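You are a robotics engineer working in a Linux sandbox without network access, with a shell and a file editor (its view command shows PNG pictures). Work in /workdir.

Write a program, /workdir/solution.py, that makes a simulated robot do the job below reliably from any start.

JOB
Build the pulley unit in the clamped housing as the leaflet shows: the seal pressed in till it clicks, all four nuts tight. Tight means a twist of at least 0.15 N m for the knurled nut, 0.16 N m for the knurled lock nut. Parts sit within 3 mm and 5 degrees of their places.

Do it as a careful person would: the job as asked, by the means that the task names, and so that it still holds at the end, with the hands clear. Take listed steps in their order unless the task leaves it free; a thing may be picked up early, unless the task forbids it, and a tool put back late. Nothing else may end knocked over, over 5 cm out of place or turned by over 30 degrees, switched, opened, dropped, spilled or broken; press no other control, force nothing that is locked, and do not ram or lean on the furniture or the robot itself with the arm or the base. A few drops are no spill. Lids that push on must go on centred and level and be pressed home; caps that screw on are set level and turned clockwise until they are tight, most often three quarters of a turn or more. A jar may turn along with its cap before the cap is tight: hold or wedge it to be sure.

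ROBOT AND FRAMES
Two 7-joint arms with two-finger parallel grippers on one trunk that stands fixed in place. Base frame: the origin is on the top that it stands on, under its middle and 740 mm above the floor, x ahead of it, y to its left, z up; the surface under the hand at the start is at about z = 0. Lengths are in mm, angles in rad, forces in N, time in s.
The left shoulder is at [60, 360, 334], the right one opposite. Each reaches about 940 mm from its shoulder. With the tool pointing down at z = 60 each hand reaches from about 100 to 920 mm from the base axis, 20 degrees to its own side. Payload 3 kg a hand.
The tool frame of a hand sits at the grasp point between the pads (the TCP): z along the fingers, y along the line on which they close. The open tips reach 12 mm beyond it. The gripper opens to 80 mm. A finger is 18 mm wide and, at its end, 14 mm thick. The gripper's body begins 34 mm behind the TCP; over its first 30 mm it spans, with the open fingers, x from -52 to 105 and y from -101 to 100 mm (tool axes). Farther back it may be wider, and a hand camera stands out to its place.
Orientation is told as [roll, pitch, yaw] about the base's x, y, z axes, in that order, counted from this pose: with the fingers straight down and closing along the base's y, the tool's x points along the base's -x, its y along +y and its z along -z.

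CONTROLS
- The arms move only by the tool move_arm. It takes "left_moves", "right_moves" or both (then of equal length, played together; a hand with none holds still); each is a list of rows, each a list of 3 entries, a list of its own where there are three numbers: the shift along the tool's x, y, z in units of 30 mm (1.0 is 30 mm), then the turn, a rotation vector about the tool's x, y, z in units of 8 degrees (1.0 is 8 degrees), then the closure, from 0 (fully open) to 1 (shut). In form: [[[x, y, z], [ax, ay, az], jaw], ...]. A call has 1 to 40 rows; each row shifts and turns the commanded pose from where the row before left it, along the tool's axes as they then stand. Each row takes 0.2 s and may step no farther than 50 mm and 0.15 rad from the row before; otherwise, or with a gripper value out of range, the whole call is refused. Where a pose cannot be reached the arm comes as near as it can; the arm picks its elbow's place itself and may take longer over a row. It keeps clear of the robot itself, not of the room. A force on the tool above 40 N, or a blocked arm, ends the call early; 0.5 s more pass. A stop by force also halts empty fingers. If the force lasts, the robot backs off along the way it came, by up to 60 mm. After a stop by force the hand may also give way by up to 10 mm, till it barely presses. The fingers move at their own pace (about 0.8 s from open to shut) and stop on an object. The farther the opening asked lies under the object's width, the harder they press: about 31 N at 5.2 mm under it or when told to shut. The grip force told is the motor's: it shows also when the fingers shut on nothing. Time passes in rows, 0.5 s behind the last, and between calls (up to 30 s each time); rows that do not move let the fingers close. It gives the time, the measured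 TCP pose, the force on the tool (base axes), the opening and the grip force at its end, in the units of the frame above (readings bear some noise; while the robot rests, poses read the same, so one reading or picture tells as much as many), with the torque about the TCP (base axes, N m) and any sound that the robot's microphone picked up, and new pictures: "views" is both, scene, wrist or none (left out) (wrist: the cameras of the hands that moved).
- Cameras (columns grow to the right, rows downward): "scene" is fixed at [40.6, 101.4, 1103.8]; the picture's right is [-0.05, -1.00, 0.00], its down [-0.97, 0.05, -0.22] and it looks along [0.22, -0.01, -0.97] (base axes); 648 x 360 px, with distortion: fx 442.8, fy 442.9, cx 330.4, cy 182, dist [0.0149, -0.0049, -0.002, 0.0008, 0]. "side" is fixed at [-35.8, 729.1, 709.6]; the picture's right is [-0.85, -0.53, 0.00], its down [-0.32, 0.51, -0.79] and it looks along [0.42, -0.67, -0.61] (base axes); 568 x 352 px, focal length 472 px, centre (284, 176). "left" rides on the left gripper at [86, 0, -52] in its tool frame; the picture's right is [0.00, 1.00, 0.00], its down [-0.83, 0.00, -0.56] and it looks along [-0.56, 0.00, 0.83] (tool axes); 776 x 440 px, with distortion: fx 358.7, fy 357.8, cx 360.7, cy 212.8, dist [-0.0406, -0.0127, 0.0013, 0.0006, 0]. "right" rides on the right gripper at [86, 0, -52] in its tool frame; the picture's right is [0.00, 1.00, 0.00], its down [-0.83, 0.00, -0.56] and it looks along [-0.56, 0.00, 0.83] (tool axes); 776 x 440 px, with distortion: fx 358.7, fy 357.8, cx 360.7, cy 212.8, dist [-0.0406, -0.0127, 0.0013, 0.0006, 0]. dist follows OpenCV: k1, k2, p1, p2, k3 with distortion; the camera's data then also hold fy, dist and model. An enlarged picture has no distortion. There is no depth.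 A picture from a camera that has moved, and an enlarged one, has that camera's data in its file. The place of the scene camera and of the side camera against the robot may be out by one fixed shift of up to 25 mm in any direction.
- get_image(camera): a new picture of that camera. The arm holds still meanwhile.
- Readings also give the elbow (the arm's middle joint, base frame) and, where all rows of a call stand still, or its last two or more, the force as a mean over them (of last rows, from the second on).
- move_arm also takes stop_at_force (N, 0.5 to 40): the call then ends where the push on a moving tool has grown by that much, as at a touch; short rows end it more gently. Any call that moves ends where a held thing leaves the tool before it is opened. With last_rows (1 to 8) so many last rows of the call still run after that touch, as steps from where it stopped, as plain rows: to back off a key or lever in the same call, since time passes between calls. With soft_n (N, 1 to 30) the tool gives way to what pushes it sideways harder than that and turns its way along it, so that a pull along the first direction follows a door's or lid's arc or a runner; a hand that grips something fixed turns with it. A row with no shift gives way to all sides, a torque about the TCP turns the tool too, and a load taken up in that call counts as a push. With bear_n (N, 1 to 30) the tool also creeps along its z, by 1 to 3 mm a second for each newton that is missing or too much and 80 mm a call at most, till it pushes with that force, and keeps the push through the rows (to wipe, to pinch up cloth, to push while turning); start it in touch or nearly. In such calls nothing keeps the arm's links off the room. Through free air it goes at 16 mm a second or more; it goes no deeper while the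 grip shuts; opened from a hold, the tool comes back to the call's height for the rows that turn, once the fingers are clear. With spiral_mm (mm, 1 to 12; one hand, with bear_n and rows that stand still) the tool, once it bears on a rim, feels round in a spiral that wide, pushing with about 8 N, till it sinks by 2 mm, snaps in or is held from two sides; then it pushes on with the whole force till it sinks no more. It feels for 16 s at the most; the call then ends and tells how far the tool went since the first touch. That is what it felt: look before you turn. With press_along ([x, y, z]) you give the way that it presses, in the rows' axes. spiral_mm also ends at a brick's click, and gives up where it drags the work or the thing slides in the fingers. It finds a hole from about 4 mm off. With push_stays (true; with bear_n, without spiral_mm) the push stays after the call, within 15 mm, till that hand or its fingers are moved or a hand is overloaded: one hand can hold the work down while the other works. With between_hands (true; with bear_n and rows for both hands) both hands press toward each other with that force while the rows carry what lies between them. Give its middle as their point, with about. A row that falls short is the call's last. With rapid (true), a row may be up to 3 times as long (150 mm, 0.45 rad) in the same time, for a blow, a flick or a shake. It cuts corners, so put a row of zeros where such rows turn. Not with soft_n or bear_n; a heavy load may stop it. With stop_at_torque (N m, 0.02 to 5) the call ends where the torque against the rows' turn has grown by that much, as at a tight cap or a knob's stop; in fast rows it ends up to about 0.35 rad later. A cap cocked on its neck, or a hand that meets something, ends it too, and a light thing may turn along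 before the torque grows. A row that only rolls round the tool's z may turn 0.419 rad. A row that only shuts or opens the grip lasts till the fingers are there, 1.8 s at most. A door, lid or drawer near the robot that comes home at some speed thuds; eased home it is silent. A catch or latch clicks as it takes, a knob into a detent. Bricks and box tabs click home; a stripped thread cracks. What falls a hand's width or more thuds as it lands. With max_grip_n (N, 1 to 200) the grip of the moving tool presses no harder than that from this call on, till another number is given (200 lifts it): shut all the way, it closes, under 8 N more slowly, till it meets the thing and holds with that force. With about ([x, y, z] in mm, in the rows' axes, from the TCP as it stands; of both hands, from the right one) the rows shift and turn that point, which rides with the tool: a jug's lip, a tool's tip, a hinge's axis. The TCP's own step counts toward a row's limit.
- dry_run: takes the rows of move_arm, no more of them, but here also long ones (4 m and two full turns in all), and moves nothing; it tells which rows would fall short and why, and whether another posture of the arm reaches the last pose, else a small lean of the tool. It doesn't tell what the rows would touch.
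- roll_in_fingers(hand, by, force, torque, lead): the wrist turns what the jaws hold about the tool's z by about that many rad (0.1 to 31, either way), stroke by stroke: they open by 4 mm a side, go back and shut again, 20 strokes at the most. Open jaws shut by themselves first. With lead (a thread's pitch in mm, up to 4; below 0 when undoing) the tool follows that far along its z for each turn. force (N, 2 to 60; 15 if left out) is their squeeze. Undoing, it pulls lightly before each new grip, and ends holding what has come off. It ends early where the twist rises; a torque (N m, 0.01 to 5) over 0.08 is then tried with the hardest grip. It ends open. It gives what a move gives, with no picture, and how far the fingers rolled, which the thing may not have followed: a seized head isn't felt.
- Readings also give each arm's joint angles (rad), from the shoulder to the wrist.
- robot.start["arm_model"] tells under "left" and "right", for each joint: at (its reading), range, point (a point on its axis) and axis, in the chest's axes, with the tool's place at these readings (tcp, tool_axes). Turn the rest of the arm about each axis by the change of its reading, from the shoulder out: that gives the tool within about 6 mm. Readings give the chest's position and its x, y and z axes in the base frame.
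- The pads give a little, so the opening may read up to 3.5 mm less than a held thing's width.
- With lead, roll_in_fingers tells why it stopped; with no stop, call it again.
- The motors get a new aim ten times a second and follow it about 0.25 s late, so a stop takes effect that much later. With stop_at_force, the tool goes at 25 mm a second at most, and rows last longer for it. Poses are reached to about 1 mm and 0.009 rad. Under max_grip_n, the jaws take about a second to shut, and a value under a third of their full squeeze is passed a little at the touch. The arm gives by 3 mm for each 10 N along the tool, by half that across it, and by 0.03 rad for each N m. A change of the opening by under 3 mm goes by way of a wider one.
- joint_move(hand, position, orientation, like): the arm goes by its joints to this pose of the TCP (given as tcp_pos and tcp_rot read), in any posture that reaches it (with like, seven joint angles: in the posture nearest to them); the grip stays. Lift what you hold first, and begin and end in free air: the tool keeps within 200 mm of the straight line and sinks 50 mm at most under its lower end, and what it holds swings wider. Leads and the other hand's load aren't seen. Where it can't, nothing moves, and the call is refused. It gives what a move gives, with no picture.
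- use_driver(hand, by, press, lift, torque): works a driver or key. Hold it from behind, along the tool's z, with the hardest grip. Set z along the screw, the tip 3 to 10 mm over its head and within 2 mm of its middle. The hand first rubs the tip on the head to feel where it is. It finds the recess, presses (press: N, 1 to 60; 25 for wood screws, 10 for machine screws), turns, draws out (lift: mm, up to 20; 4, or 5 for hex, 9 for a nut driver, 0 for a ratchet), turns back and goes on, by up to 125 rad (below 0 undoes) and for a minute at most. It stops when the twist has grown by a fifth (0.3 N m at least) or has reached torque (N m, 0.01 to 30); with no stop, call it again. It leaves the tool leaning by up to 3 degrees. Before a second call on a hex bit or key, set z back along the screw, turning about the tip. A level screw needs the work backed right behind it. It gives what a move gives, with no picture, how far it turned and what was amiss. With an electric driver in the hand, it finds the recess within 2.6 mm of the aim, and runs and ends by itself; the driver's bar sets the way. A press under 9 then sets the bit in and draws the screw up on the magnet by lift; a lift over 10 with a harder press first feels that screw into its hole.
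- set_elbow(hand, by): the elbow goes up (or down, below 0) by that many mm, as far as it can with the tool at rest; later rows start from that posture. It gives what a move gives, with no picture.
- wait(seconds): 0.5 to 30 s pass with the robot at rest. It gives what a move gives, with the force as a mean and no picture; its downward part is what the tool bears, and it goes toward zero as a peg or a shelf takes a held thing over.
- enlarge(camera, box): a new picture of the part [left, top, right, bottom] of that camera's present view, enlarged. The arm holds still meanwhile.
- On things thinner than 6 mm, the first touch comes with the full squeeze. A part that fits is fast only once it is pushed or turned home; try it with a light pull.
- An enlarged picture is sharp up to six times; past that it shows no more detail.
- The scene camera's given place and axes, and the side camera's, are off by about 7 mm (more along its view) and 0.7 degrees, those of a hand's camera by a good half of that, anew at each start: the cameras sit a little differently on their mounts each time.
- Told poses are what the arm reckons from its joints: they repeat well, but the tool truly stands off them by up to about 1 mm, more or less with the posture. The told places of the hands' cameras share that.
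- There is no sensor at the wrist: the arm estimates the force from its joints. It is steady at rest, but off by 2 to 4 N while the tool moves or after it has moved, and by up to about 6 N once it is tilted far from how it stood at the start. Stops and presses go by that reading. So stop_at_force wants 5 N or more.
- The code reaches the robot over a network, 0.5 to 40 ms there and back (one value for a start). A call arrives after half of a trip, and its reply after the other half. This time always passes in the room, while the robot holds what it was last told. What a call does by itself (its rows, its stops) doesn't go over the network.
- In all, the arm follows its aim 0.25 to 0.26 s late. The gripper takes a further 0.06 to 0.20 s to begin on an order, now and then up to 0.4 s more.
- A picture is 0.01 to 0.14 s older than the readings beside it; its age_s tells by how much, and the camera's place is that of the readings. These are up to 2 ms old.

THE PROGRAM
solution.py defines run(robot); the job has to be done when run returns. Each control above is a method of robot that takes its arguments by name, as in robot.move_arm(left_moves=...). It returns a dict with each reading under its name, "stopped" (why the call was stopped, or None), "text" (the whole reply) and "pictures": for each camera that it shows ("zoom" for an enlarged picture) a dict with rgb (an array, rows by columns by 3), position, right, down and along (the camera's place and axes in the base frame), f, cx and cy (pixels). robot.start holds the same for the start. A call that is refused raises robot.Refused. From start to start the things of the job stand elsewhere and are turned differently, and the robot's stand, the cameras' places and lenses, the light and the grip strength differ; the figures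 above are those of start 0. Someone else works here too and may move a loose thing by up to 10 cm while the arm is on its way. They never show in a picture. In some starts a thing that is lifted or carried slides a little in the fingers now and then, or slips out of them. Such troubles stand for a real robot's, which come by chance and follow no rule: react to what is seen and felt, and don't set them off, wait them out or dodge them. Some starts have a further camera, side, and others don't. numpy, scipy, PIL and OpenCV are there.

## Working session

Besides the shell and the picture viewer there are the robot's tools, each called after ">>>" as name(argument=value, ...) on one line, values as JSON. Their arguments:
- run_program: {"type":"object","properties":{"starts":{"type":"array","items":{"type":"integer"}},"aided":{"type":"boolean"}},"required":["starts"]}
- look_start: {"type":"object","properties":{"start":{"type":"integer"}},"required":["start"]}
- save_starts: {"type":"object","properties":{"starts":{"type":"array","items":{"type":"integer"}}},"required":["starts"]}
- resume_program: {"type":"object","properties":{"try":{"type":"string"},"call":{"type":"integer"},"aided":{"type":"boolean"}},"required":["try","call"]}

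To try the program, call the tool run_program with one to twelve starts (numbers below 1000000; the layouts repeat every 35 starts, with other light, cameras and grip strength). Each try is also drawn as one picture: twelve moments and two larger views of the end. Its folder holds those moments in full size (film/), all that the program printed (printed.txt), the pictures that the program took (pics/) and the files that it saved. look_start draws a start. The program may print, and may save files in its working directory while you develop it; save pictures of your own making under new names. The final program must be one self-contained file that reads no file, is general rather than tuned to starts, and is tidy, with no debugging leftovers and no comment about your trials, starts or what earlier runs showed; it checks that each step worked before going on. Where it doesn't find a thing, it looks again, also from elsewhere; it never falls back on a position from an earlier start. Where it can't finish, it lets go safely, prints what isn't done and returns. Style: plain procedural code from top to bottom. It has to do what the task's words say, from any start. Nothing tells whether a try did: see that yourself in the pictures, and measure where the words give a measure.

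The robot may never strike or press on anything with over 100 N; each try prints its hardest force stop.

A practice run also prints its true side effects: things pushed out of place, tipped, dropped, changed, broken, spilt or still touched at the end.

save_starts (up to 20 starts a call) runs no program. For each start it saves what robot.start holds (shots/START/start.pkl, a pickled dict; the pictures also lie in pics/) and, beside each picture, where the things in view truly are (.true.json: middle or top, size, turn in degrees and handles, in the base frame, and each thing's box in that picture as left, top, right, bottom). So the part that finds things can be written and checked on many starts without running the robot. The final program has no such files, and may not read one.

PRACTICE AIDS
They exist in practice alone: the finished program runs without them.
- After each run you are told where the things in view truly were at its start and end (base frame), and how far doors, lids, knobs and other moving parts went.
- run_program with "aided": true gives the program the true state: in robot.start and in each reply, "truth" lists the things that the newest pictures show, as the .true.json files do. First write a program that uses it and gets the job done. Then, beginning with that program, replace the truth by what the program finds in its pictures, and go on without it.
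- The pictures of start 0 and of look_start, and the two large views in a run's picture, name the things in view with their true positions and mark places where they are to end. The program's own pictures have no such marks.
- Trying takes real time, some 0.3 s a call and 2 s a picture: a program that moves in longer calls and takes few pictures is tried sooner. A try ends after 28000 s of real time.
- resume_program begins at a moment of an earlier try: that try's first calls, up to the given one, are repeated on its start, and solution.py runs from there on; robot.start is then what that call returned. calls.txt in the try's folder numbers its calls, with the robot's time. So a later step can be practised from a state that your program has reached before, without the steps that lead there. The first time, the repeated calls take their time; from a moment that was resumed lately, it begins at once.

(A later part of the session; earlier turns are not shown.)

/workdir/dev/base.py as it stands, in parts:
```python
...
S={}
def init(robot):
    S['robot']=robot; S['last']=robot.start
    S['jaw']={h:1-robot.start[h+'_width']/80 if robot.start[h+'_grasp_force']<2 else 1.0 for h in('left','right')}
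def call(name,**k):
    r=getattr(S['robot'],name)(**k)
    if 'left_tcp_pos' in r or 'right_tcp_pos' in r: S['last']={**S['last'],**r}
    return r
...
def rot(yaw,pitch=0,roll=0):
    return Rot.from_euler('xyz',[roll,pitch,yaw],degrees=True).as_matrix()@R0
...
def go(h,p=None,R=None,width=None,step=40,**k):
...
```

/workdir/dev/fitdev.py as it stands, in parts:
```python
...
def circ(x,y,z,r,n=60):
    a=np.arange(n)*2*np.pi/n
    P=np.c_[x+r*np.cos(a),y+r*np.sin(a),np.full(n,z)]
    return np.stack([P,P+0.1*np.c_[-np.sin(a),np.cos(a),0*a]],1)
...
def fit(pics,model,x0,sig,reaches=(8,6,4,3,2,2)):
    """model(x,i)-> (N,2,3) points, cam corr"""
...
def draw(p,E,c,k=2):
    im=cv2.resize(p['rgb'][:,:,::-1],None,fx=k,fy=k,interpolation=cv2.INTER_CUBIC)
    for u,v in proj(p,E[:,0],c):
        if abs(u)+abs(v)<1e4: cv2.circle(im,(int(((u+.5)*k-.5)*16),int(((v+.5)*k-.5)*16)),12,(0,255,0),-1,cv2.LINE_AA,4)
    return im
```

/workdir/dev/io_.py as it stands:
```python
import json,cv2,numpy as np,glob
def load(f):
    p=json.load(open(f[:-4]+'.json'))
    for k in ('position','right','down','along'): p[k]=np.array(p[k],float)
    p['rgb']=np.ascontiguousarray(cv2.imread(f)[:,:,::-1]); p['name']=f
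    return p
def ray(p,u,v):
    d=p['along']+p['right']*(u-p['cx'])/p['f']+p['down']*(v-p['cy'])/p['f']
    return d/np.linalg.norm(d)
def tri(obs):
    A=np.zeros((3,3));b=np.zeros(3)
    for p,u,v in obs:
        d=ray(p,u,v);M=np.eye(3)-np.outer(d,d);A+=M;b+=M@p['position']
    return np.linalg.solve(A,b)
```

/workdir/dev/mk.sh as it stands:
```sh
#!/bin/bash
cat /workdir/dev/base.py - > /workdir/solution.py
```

View /workdir/tmp/a.png

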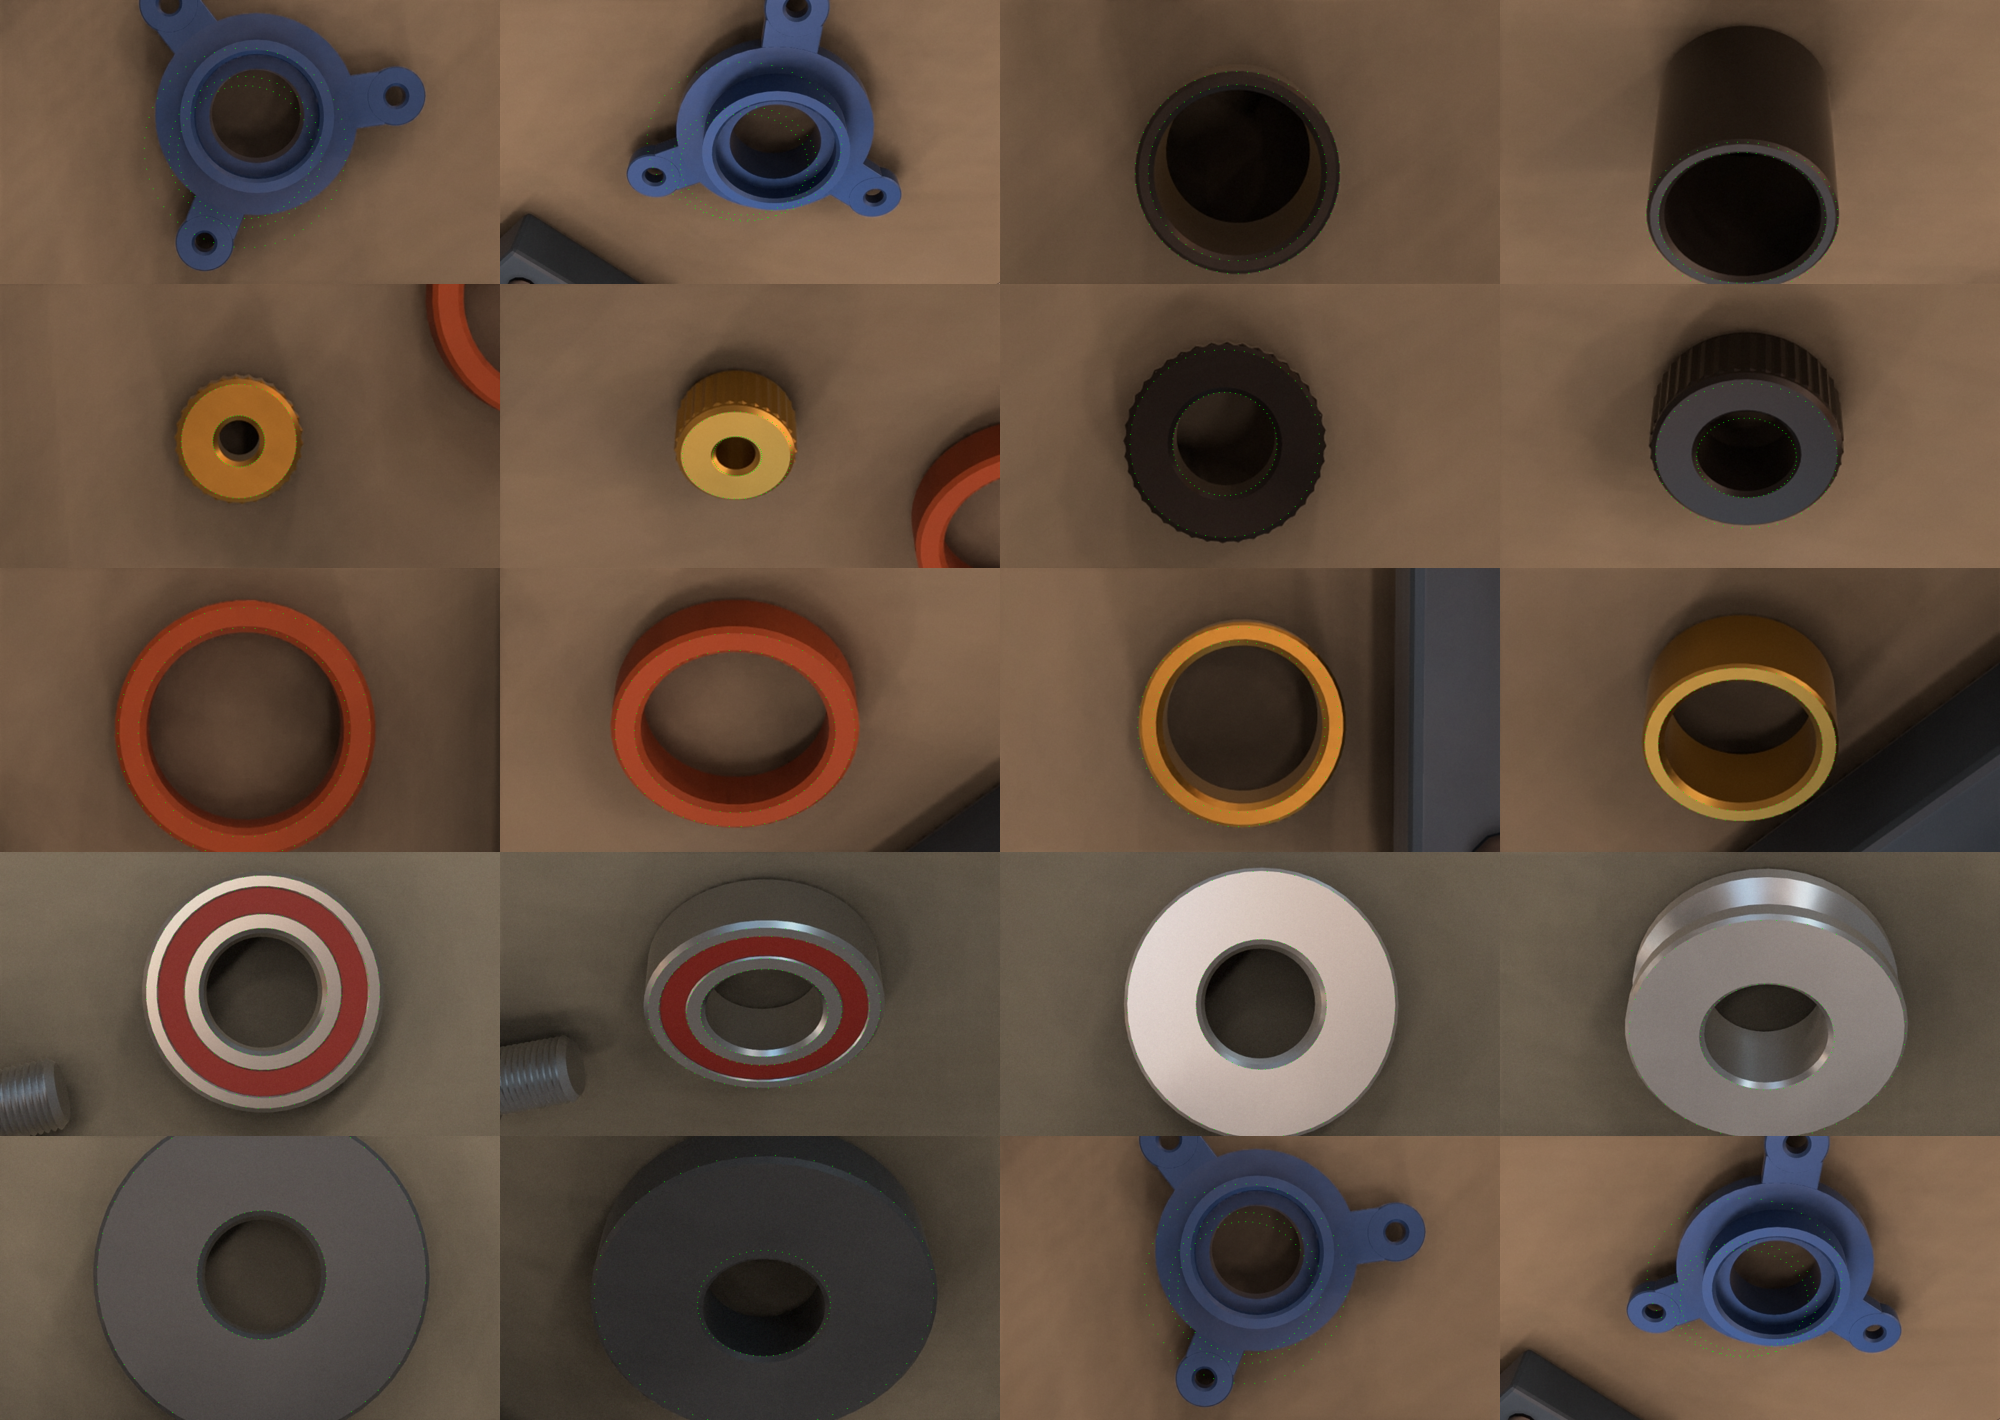

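```bash
cd /workdir; cat > tmp/t4.py <<'E'
exec(open('tmp/t3.py').read().split("parts=[")[0])
pp=P[4:6];c=cR
G=dict(x=347,y=-172,yaw=-22,zt=23.3,ro=26,ri=22.5,zf=11.3,rf=36,re=10,rh=4.4,rs=50,zl=14,rl=17)
names=list(G)
def m(x,i):
    g=dict(zip(names,x));E=[circ(0,0,g['zt'],g['ro']),circ(0,0,g['zt'],g['ri']),circ(0,0,g['zf'],g['rf']),circ(0,0,g['zl'],g['rl'])]
    for a in np.radians([0,120,240]): E+=[circ(g['rs']*np.cos(a),g['rs']*np.sin(a),g['zf'],r,30) for r in (g['re'],g['rh'])]
    return np.concatenate(E)@Rot.from_euler('z',g['yaw'],degrees=True).as_matrix().T+[g['x'],g['y'],0],c
best=None
for yaw in range(-60,60,8):
  for dx,dy in[(-6,-3),(-3,-6),(-6,3),(0,-6)]:
    x0=np.array(list(G.values()),float);x0[:3]=350+dx,-166+dy,yaw
    x,q,e=fit(pp,m,x0,np.r_[3,3,5,np.full(10,.01)],(16,10,6,4))
    if best is None or q>best[1]: best=x,q
x,q,e=fit(pp,m,best[0],np.full(13,2.),(6,6,4,4,3,2,2))
print(q,e,{k:round(float(v),2) for k,v in zip(names,x)})
cv2.imwrite('tmp/a.png',np.vstack([draw(p,*m(x,0)) for p in pp]))
p=load('runs/004_start12/pics/004_zoom.png')
def onz(p,u,v,z):
    d=ray(p,u,v);return p['position']+d*(z-p['position'][2])/d[2]
cv2.imwrite('tmp/b.png',cv2.resize(p['rgb'][150:320,140:640,::-1],None,fx=4,fy=4,interpolation=cv2.INTER_CUBIC)); print(p['f'],p['position'],p['cx'],p['cy'])
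E
python3 tmp/t4.py
```

```text
[ 1.040e+00 -2.280e+00  1.770e+00  3.800e-01 -2.900e-01  2.900e-01
  3.145e+02  2.366e+01 -5.300e-01  4.000e-02] 0.7060931899641577 0.37791921584105403
0.19404761904761905 0.43314685515907364 {'x': 343.5, 'y': -169.81, 'yaw': -41.78, 'zt': 23.17, 'ro': 25.88, 'ri': 22.1, 'zf': 11.43, 'rf': 35.27, 're': 10.42, 'rh': 4.65, 'rs': 49.87, 'zl': 14.07, 'rl': 17.55}
703.4 [412.8 286.4 244.8] 388.4 221.7
```

View /workdir/tmp/a.png

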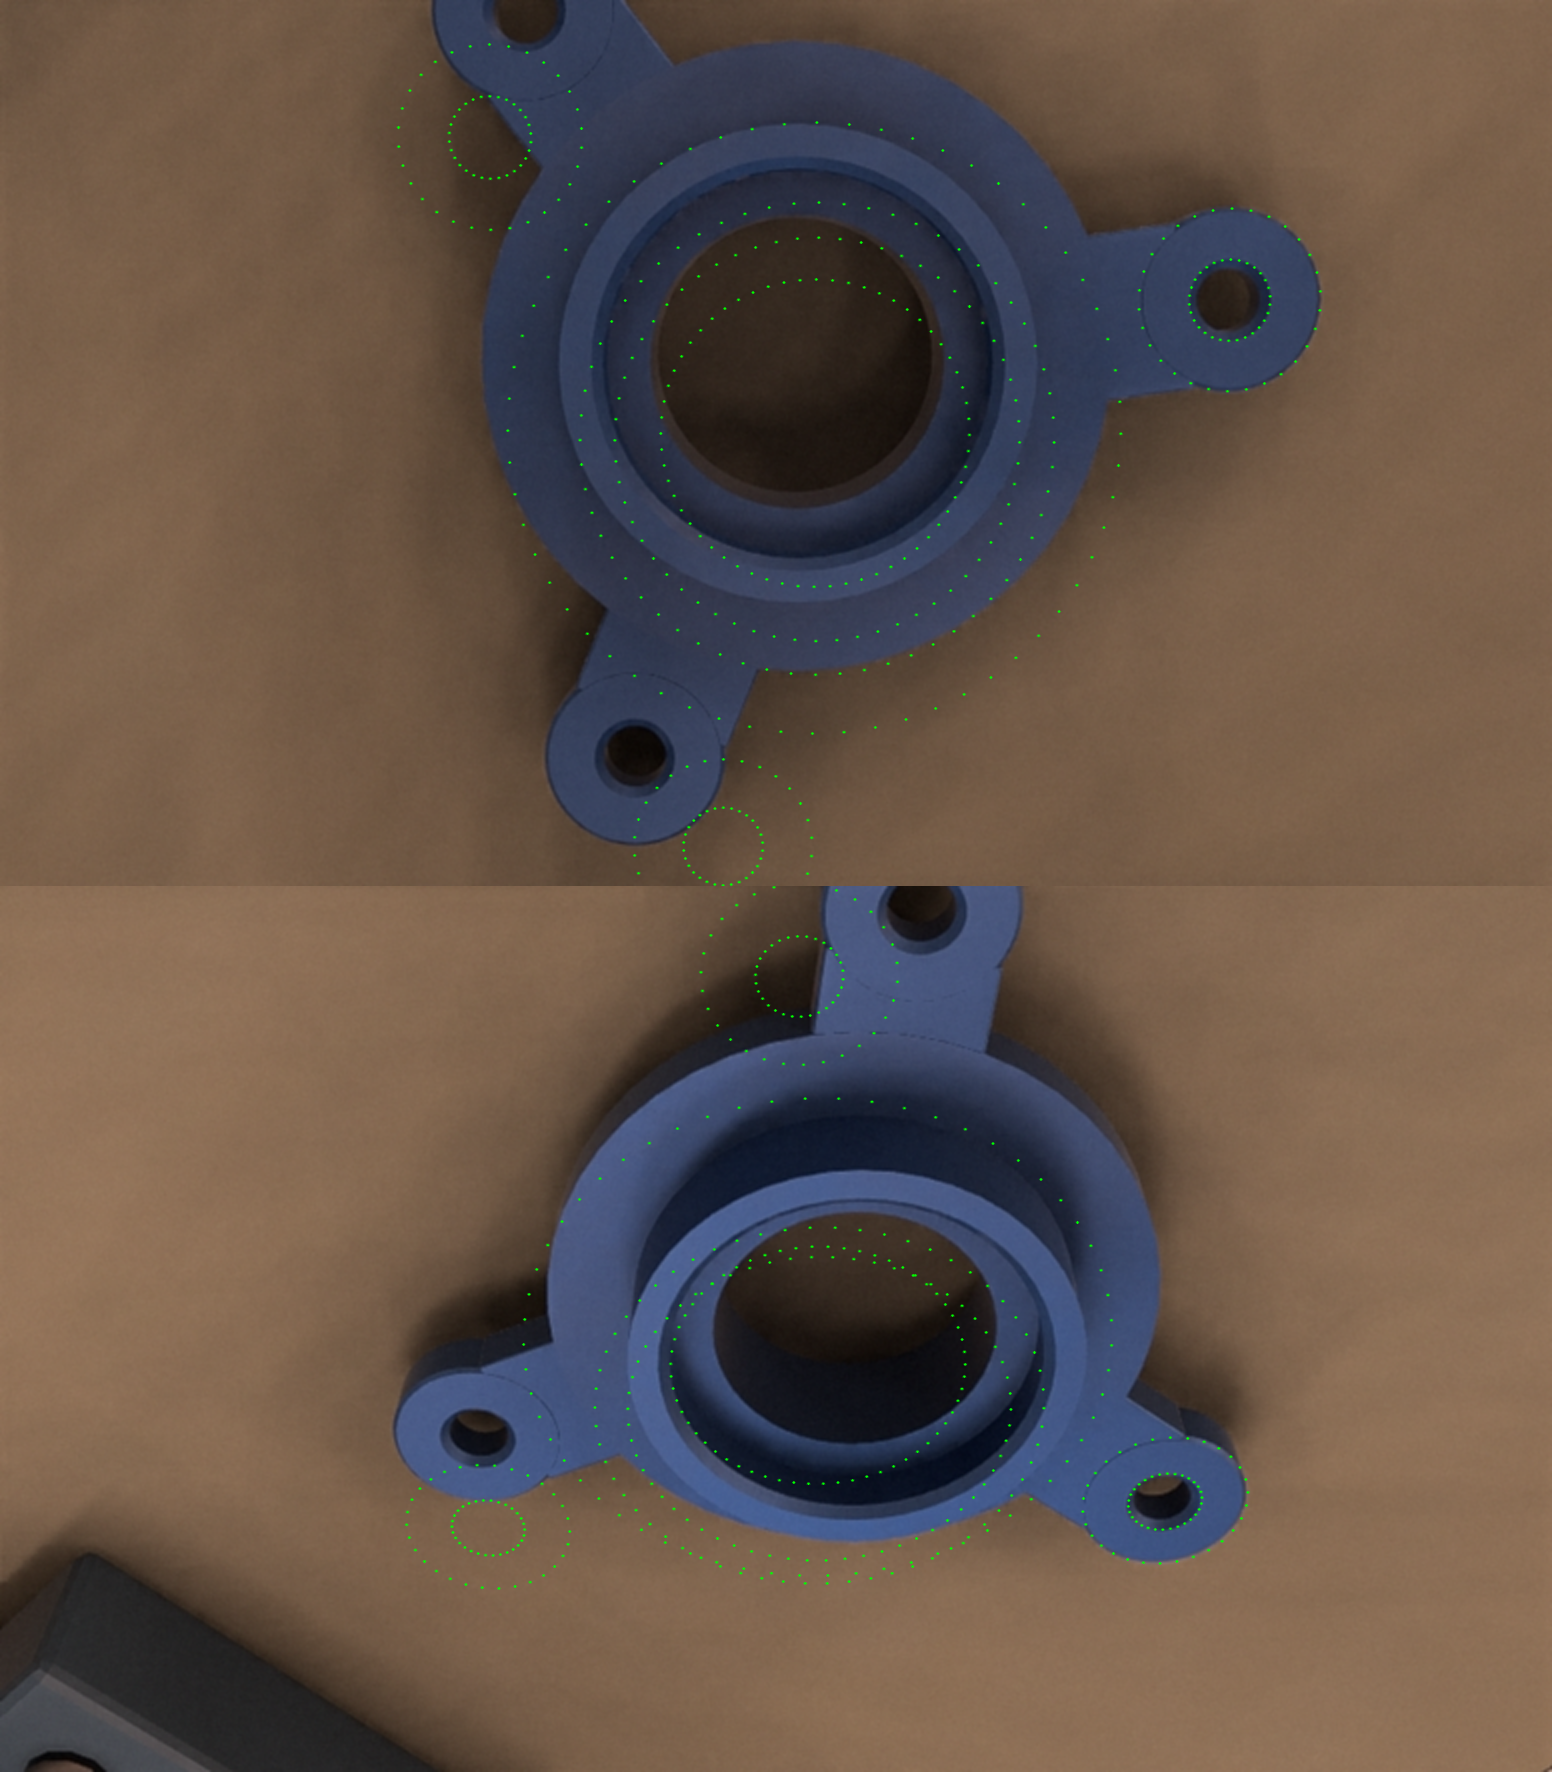

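View /workdir/tmp/b.png

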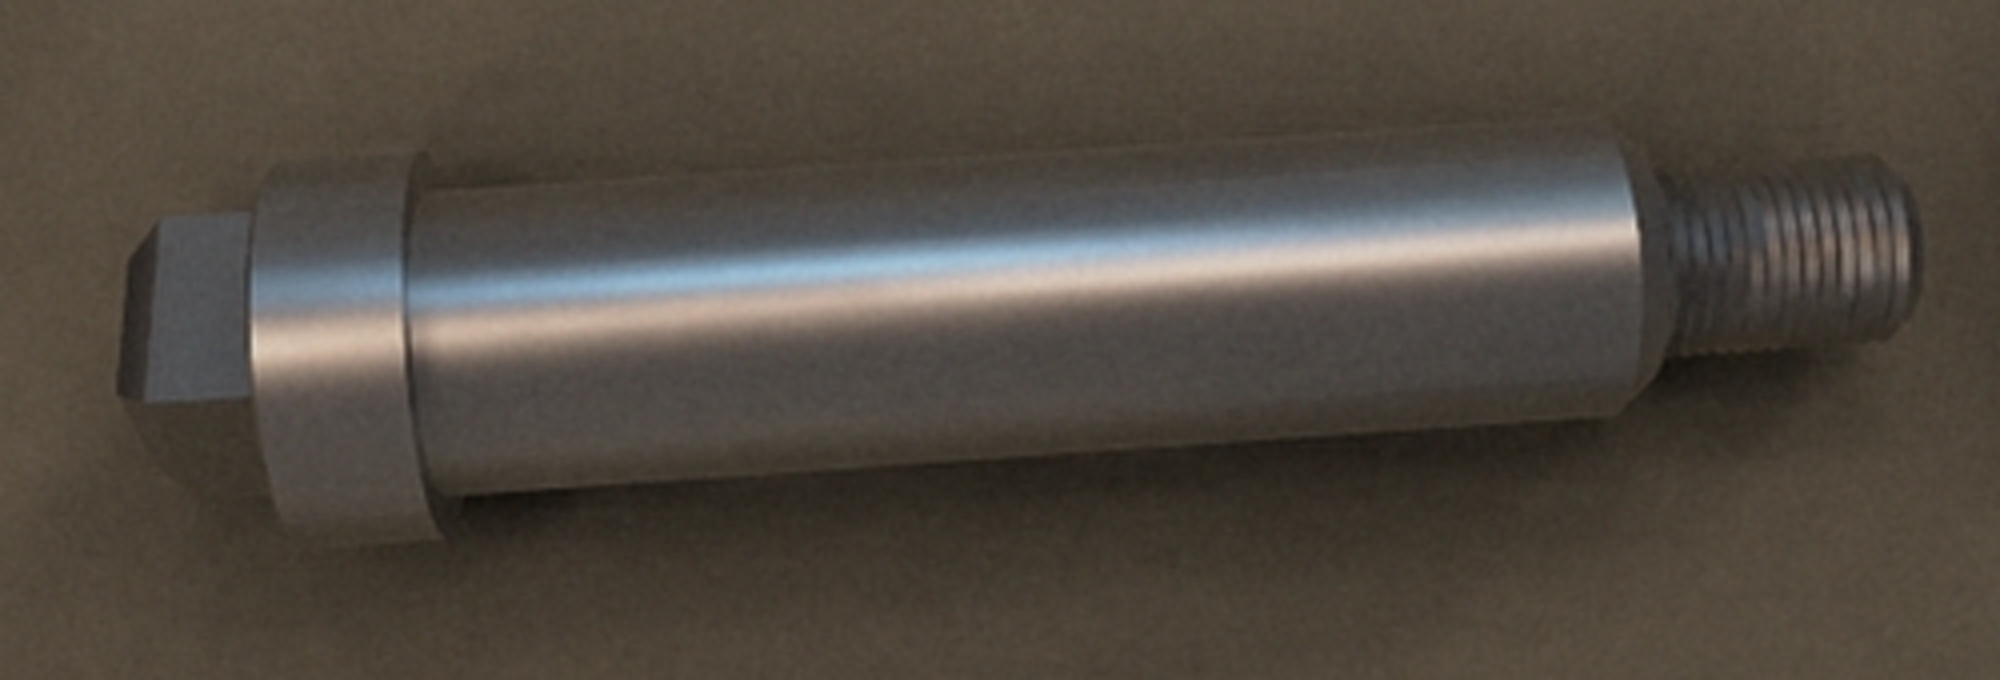

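```bash
cd /workdir; sed -i 's/for dx,dy in\[.*\]:/for dx,dy in[(-4.5,-12)]:/; s/range(-60,60,8)/range(-60,-40,2)/' tmp/t4.py; python3 tmp/t4.py
```

```text
[ 1.040e+00 -2.280e+00  1.770e+00  3.800e-01 -2.900e-01  2.900e-01
  3.145e+02  2.366e+01 -5.300e-01  4.000e-02] 0.7060931899641577 0.37791921584105403
0.7202380952380952 0.407851339960025 {'x': 345.69, 'y': -178.02, 'yaw': -51.51, 'zt': 23.58, 'ro': 25.97, 'ri': 22.5, 'zf': 11.48, 'rf': 36.11, 're': 10.4, 'rh': 4.64, 'rs': 50.11, 'zl': 13.97, 'rl': 16.68}
703.4 [412.8 286.4 244.8] 388.4 221.7
```

```bash
cd /workdir; dev/mk.sh <<'E'
def show(tag,r=None):
    r=S['last'];print(tag,r['t'],r['left_tcp_pos'],r['left_tcp_rot'],r['left_ft_force'],r['left_ft_torque'])
def run(robot):
    init(robot)
    go('left',[350,250,200],rot(0)); show('go')
    for i in range(3): call('wait',seconds=0.5); show('wait')
    for i in range(3): call('move_arm',left_moves=[[[0,0,0],[0,0,0],0]]); show('zero')
    for i in range(6): call('move_arm',left_moves=[[[0.01,0,0],[0,0,0],0]]); show('x-.3')
    for i in range(4): call('move_arm',left_moves=[[[0,0,0],[0.02,0,0],0]]); show('rx.0028')
    for k in range(3):
        call('move_arm',left_moves=[[[0,1,0],[0,0,0],0]]*4); show('y+120')
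        call('move_arm',left_moves=[[[0,-1,0],[0,0,0],0]]*4); show('y-120')
    for k in range(2):
        call('move_arm',left_moves=[[[0,1,0],[0,0,0],0]]*4+[[[0,0,0],[0,0,0],0]]*4); show('y+120 z')
        call('move_arm',left_moves=[[[0,-1,0],[0,0,0],0]]*4+[[[0,0,0],[0,0,0],0]]*4); show('y-120 z')
    for k in range(2):
        call('move_arm',left_moves=[[[0,0,0],[0,0,2.9],0]]*4); show('rz+')
        call('move_arm',left_moves=[[[0,0,0],[0,0,-2.9],0]]*4); show('rz-')
    r=call('dry_run',left_moves=[[[3,4,5],[0,0,0],0]]); print(r)
    r=call('dry_run',left_moves=[[[7,3,6],[0,0,0],0]]); print(r)
    go('left',[450,300,40],rot(0),width=0)
    r=go('left',[450,300,0],rot(0),stop_at_force=6); print(r['text'])
    for i in range(2): call('move_arm',left_moves=[[[0,0,0],[0,0,0],1]]); show('zero')
    call('move_arm',left_moves=[[[0,0,-.1],[0,0,0],1]]); show('up3')
    r=call('move_arm',left_moves=[[[0,0,0],[0,0,0],1]]*10,bear_n=10); print(r['text'])
    for i in range(2): call('move_arm',left_moves=[[[0,0,0],[0,0,0],1]]); show('zero')
    call('move_arm',left_moves=[[[0,0,-1],[0,0,0],1]]); show('up30')
E
```

```text
(no output)
```

>>> run_program(starts=[4])

```text
start 4: the program ran to its end; ended at 46 s after 42 calls; force stops 2, the hardest at 40 N; side effects: none; picture: runs/007_start4/film.png
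truly, at the start (base frame, mm): shaft middle [222.0, -32.0, 73.0], turned 136.0 degrees; ball bearing middle [319.0, 449.0, 8.0], turned 11.0 degrees; ball bearing middle [412.0, -69.0, 8.0], turned 150.0 degrees; brass spacer middle [276.0, 260.0, 8.0], turned 105.0 degrees; blue cover middle [317.0, -368.0, 12.0], turned -88.0 degrees; black sleeve middle [472.0, -257.0, 18.0], turned 49.0 degrees; belt pulley middle [399.0, 252.0, 10.0], turned -48.0 degrees; knurled nut middle [206.0, -193.0, 6.0], turned -83.0 degrees; knurled nut middle [406.0, -336.0, 6.0], turned -60.0 degrees; knurled nut middle [284.0, -262.0, 6.0], turned 142.0 degrees; shaft seal middle [333.0, -148.0, 5.0], turned 167.0 degrees; knurled lock nut middle [220.0, -115.0, 7.0], turned -95.0 degrees; leaflet middle [649.0, -51.0, 133.0], turned -83.0 degrees; shaft holder middle [420.0, 149.0, 8.0], turned -90.0 degrees
truly, at the end (base frame, mm): shaft middle [222.0, -32.0, 73.0], turned 136.0 degrees; ball bearing middle [319.0, 449.0, 8.0], turned 11.0 degrees; ball bearing middle [412.0, -69.0, 8.0], turned 150.0 degrees; brass spacer middle [276.0, 260.0, 8.0], turned 105.0 degrees; blue cover middle [317.0, -368.0, 12.0], turned -88.0 degrees; black sleeve middle [472.0, -257.0, 18.0], turned 49.0 degrees; belt pulley middle [399.0, 252.0, 10.0], turned -48.0 degrees; knurled nut middle [206.0, -193.0, 6.0], turned -83.0 degrees; knurled nut middle [406.0, -336.0, 6.0], turned -60.0 degrees; knurled nut middle [284.0, -262.0, 6.0], turned 142.0 degrees; shaft seal middle [333.0, -148.0, 5.0], turned 167.0 degrees; knurled lock nut middle [220.0, -115.0, 7.0], turned -95.0 degrees; shaft holder middle [420.0, 149.0, 8.0], turned -90.0 degrees; leaflet middle [649.0, -51.0, 133.0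], turned -83.0 degrees
 row 2 (left hand): the force on the tool passed its limit at 40 N (the readings are from after the stop); the commanded pose is now the measured one
t: 39.1
left_tcp_pos: [450.0, 300.6, 13.8]
left_tcp_rot: [0.0, 0.0, -0.002]
left_ft_force: [0.1, -0.4, -0.8]
left_ft_torque: [0.0, 0.01, 0.1]
left_width: 5.5
left_grasp_force: 0.1
left_joint angles: [-0.089, 0.393, 0.131, 2.66, -0.487, 0.106, 0.515]
left_elbow: [256.0, 367.1, 595.1]
right_tcp_pos: [658.8, -162.4, 289.7]
right_tcp_rot: [0.002, -0.003, 0.0]
right_ft_force: [1.2, -0.8, 0.0]
right_ft_torque: [-0.03, -0.01, -0.12]
right_width: 79.9
right_grasp_force: 0.0
right_joint angles: [0.251, 0.283, 0.075, 1.805, -0.024, 1.051, 0.335]
right_elbow: [221.0, -313.0, 613.9]
left joints allow a turn about the tool's z of: [4.712, -2.793]
chest position: [0.1, -0.1, 334.0]
chest axes: [[1.0, 0.0, 0.0], [0.0, 1.0, 0.0], [0.0, 0.0, 1.0]]
stops so far: 1, the hardest at 40 N
stopped in row 2 (left hand): the force on the tool passed its limit at 40 N (the readings are from after the stop); the commanded pose is now the measured one
zero 39.7 [449.5, 300.1, 12.4] [0.0, 0.002, -0.003] [-1.6, -0.1, -0.1] [0.03, -0.14, -0.06]
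zero 40.4 [449.5, 300.1, 12.4] [0.0, 0.002, -0.003] [-1.5, -0.3, -0.1] [0.03, -0.12, -0.07]
up3 41.1 [449.5, 300.4, 15.9] [0.0, 0.004, -0.002] [-0.7, -0.3, -1.9] [0.07, -0.08, -0.17]
t: 43.6
left_tcp_pos: [449.6, 300.2, 12.3]
left_tcp_rot: [0.0, 0.0, -0.003]
left_ft_force: [-4.6, 2.4, 10.7]
left_mean force: [-4.17, 2.09, 9.32]
left_ft_torque: [0.01, -0.04, 0.0]
left_width: 0.0
left_grasp_force: 0.1
left_joint angles: [-0.082, 0.396, 0.124, 2.658, -0.49, 0.103, 0.517]
left_elbow: [258.1, 366.0, 593.8]
right_tcp_pos: [658.8, -162.4, 289.8]
right_tcp_rot: [0.002, -0.003, 0.0]
right_ft_force: [1.5, -0.5, -1.1]
right_mean force: [1.49, -0.54, -0.85]
right_ft_torque: [-0.12, 0.07, -0.02]
right_width: 79.9
right_grasp_force: 0.1
right_joint angles: [0.251, 0.283, 0.075, 1.805, -0.024, 1.051, 0.335]
right_elbow: [221.0, -313.0, 613.9]
left joints allow a turn about the tool's z of: [4.712, -2.793]
chest position: [0.1, -0.1, 334.0]
chest axes: [[1.0, 0.0, 0.0002], [0.0, 1.0, 0.0001], [-0.0002, -0.0001, 1.0]]
stops so far: 2, the hardest at 40 N
zero 44.3 [449.6, 300.2, 12.3] [0.0, 0.0, -0.003] [-4.5, 2.4, 10.7] [0.0, -0.03, 0.03]
zero 45.0 [449.6, 300.2, 12.3] [0.0, 0.0, -0.003] [-4.6, 2.3, 10.6] [-0.01, -0.02, 0.02]
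up30 45.8 [448.9, 300.2, 38.6] [0.0, 0.004, -0.004] [-1.8, 0.4, -0.7] [0.01, -0.18, -0.03]
```

```bash
cd /workdir; cat $(ls -d runs/* | tail -1)/printed.txt | grep -v '^right\|^chest'
```

```text
left go [350. 250. 200.] err [ 0.3  0.5 -0.3] [ 0.002 -0.002  0.001] F [-1.8, 0.4, -1.5] T [0.03, -0.08, 0.1] w 79.9 0.0 
go 1.8 [350.3, 250.5, 199.7] [0.002, -0.002, 0.001] [-1.8, 0.4, -1.5] [0.03, -0.08, 0.1]
wait 2.8 [350.2, 250.5, 199.9] [0.0, 0.0, 0.0] [-2.1, 0.4, -1.2] [-0.03, -0.11, 0.12]
wait 3.8 [350.2, 250.5, 199.9] [0.0, 0.0, 0.0] [-1.9, 0.5, -1.1] [-0.07, -0.11, 0.11]
wait 4.8 [350.2, 250.6, 199.9] [0.0, 0.0, 0.0] [-1.8, 0.6, -1.1] [-0.06, -0.09, 0.11]
zero 5.5 [350.2, 250.6, 199.9] [0.0, 0.0, 0.0] [-1.8, 0.6, -1.2] [-0.09, -0.07, 0.1]
zero 6.2 [350.2, 250.6, 199.9] [0.0, 0.0, 0.0] [-1.8, 0.5, -1.2] [-0.05, -0.07, 0.09]
zero 6.9 [350.2, 250.6, 199.9] [0.0, 0.0, 0.0] [-1.8, 0.5, -1.1] [-0.08, -0.08, 0.1]
x-.3 7.7 [350.2, 250.5, 199.9] [0.0, 0.0, 0.0] [-1.8, 0.5, -1.0] [-0.09, -0.08, 0.11]
x-.3 8.4 [350.2, 250.5, 199.9] [0.0, 0.0, 0.0] [-1.8, 0.5, -1.0] [-0.08, -0.06, 0.09]
x-.3 9.1 [350.3, 250.6, 199.9] [0.0, 0.0, 0.0] [-1.8, 0.6, -1.1] [-0.08, -0.07, 0.12]
x-.3 9.8 [348.7, 249.7, 199.8] [0.0, 0.0, 0.0] [-1.3, 1.0, -1.5] [-0.07, -0.12, 0.04]
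x-.3 10.5 [348.7, 249.7, 199.8] [0.0, 0.0, 0.0] [-1.3, 0.9, -1.5] [-0.05, -0.15, -0.01]
x-.3 11.2 [348.7, 249.7, 199.8] [0.0, 0.0, 0.0] [-1.2, 0.9, -1.4] [-0.05, -0.14, 0.0]
rx.0028 11.9 [348.7, 249.7, 199.8] [0.0, 0.0, 0.0] [-1.2, 1.0, -1.6] [-0.05, -0.13, 0.0]
rx.0028 12.7 [348.8, 249.9, 199.8] [-0.009, 0.002, 0.0] [-1.3, 1.5, -1.5] [-0.07, -0.09, 0.04]
rx.0028 13.4 [348.7, 249.8, 199.8] [-0.009, 0.002, 0.0] [-1.4, 1.2, -1.4] [-0.01, -0.12, 0.08]
rx.0028 14.1 [348.7, 249.8, 199.8] [-0.009, 0.002, 0.0] [-1.4, 1.2, -1.4] [0.01, -0.12, 0.06]
y+120 15.4 [348.3, 369.8, 198.7] [-0.014, 0.002, -0.002] [-1.2, 0.2, -0.9] [0.0, -0.17, 0.12]
y-120 16.7 [348.2, 249.4, 199.8] [-0.003, 0.002, 0.0] [-0.1, 2.3, 0.3] [-0.24, 0.14, 0.01]
y+120 18.0 [348.1, 369.6, 198.7] [-0.012, 0.002, -0.002] [-0.1, -1.2, -2.4] [0.04, -0.13, 0.18]
y-120 19.4 [348.0, 250.1, 199.3] [-0.005, 0.002, 0.0] [-1.6, 1.1, -1.8] [-0.18, -0.08, 0.04]
y+120 20.7 [347.8, 370.2, 198.6] [-0.012, 0.002, -0.002] [-3.3, 0.4, 1.4] [-0.02, -0.36, 0.06]
y-120 22.0 [348.3, 250.0, 199.7] [-0.005, 0.002, 0.0] [-1.7, 1.0, -0.6] [-0.04, -0.07, 0.1]
y+120 z 24.1 [348.3, 370.2, 198.4] [-0.009, 0.002, 0.0] [-1.0, -0.6, -0.5] [0.15, -0.25, 0.13]
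y-120 z 26.2 [348.3, 250.3, 199.1] [-0.009, 0.002, 0.0] [-0.4, 0.2, -0.6] [-0.07, 0.08, 0.08]
y+120 z 28.3 [348.0, 370.0, 198.5] [-0.009, 0.002, 0.0] [-1.2, 0.8, -2.2] [-0.09, -0.17, 0.06]
y-120 z 30.4 [348.0, 250.0, 199.5] [-0.009, 0.002, 0.0] [-1.8, 2.4, -1.6] [-0.32, -0.06, 0.11]
rz+ 31.8 [347.9, 250.1, 199.8] [0.003, -0.016, -1.627] [-1.8, 1.6, -1.6] [-0.1, -0.19, 0.08]
rz- 33.1 [348.1, 250.5, 199.2] [-0.01, -0.003, 0.007] [-1.2, -1.0, -2.3] [0.14, -0.17, 0.07]
rz+ 34.4 [347.9, 250.3, 199.2] [-0.004, -0.016, -1.628] [-2.0, -0.2, -1.2] [-0.01, -0.19, 0.05]
rz- 35.7 [347.9, 250.0, 199.4] [-0.01, -0.002, 0.007] [-2.8, 0.6, -1.4] [-0.08, -0.17, -0.03]
{'stopped': None, 'text': 'left hand would fall short: row 1 (row 1: joint 4 at its end (1 is at the shoulder); short by 129.0 mm and 0.0 rad; no clear posture reaches the last pose from here; it does with the tool turned by [-0.192, 0.192, 0.0] rad about the base axes)', 'left hand would fall short': 'row 1 (row 1: joint 4 at its end (1 is at the shoulder); short by 129.0 mm and 0.0 rad; no clear posture reaches the last pose from here; it does with the tool turned by [-0.192, 0.192, 0.0] rad about the base axes)', 'pictures': {}}
{'stopped': None, 'text': 'left hand would fall short: row 1 (row 1: joint 4 at its end (1 is at the shoulder); short by 229.0 mm and 0.0 rad; no clear posture reaches the last pose from here)', 'left hand would fall short': 'row 1 (row 1: joint 4 at its end (1 is at the shoulder); short by 229.0 mm and 0.0 rad; no clear posture reaches the last pose from here)', 'pictures': {}}
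left go [450. 300.  40.] err [ 0.5 -1.1  0.3] [-0.005  0.003 -0.009] F [-2.0, 2.1, 0.1] T [-0.23, -0.23, 0.09] w 0.0 25.1 
left go [450. 300.   0.] err [ 0.   0.6 13.8] [ 0.     0.    -0.002] F [0.1, -0.4, -0.8] T [0.0, 0.01, 0.1] w 5.5 0.1 stopped in row 2 (left hand): the force on the tool passed its limit at 40 N (the readings are from after the stop); the commanded pose is now the measured one
t: 39.1
left_tcp_pos: [450.0, 300.6, 13.8]
left_tcp_rot: [0.0, 0.0, -0.002]
left_ft_force: [0.1, -0.4, -0.8]
left_ft_torque: [0.0, 0.01, 0.1]
left_width: 5.5
left_grasp_force: 0.1
left_joint angles: [-0.089, 0.393, 0.131, 2.66, -0.487, 0.106, 0.515]
left_elbow: [256.0, 367.1, 595.1]
left joints allow a turn about the tool's z of: [4.712, -2.793]
stops so far: 1, the hardest at 40 N
stopped in row 2 (left hand): the force on the tool passed its limit at 40 N (the readings are from after the stop); the commanded pose is now the measured one
zero 39.7 [449.5, 300.1, 12.4] [0.0, 0.002, -0.003] [-1.6, -0.1, -0.1] [0.03, -0.14, -0.06]
zero 40.4 [449.5, 300.1, 12.4] [0.0, 0.002, -0.003] [-1.5, -0.3, -0.1] [0.03, -0.12, -0.07]
up3 41.1 [449.5, 300.4, 15.9] [0.0, 0.004, -0.002] [-0.7, -0.3, -1.9] [0.07, -0.08, -0.17]
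t: 43.6
left_tcp_pos: [449.6, 300.2, 12.3]
left_tcp_rot: [0.0, 0.0, -0.003]
left_ft_force: [-4.6, 2.4, 10.7]
left_mean force: [-4.17, 2.09, 9.32]
left_ft_torque: [0.01, -0.04, 0.0]
left_width: 0.0
left_grasp_force: 0.1
left_joint angles: [-0.082, 0.396, 0.124, 2.658, -0.49, 0.103, 0.517]
left_elbow: [258.1, 366.0, 593.8]
left joints allow a turn about the tool's z of: [4.712, -2.793]
stops so far: 2, the hardest at 40 N
zero 44.3 [449.6, 300.2, 12.3] [0.0, 0.0, -0.003] [-4.5, 2.4, 10.7] [0.0, -0.03, 0.03]
zero 45.0 [449.6, 300.2, 12.3] [0.0, 0.0, -0.003] [-4.6, 2.3, 10.6] [-0.01, -0.02, 0.02]
up30 45.8 [448.9, 300.2, 38.6] [0.0, 0.004, -0.004] [-1.8, 0.4, -0.7] [0.01, -0.18, -0.03]
```

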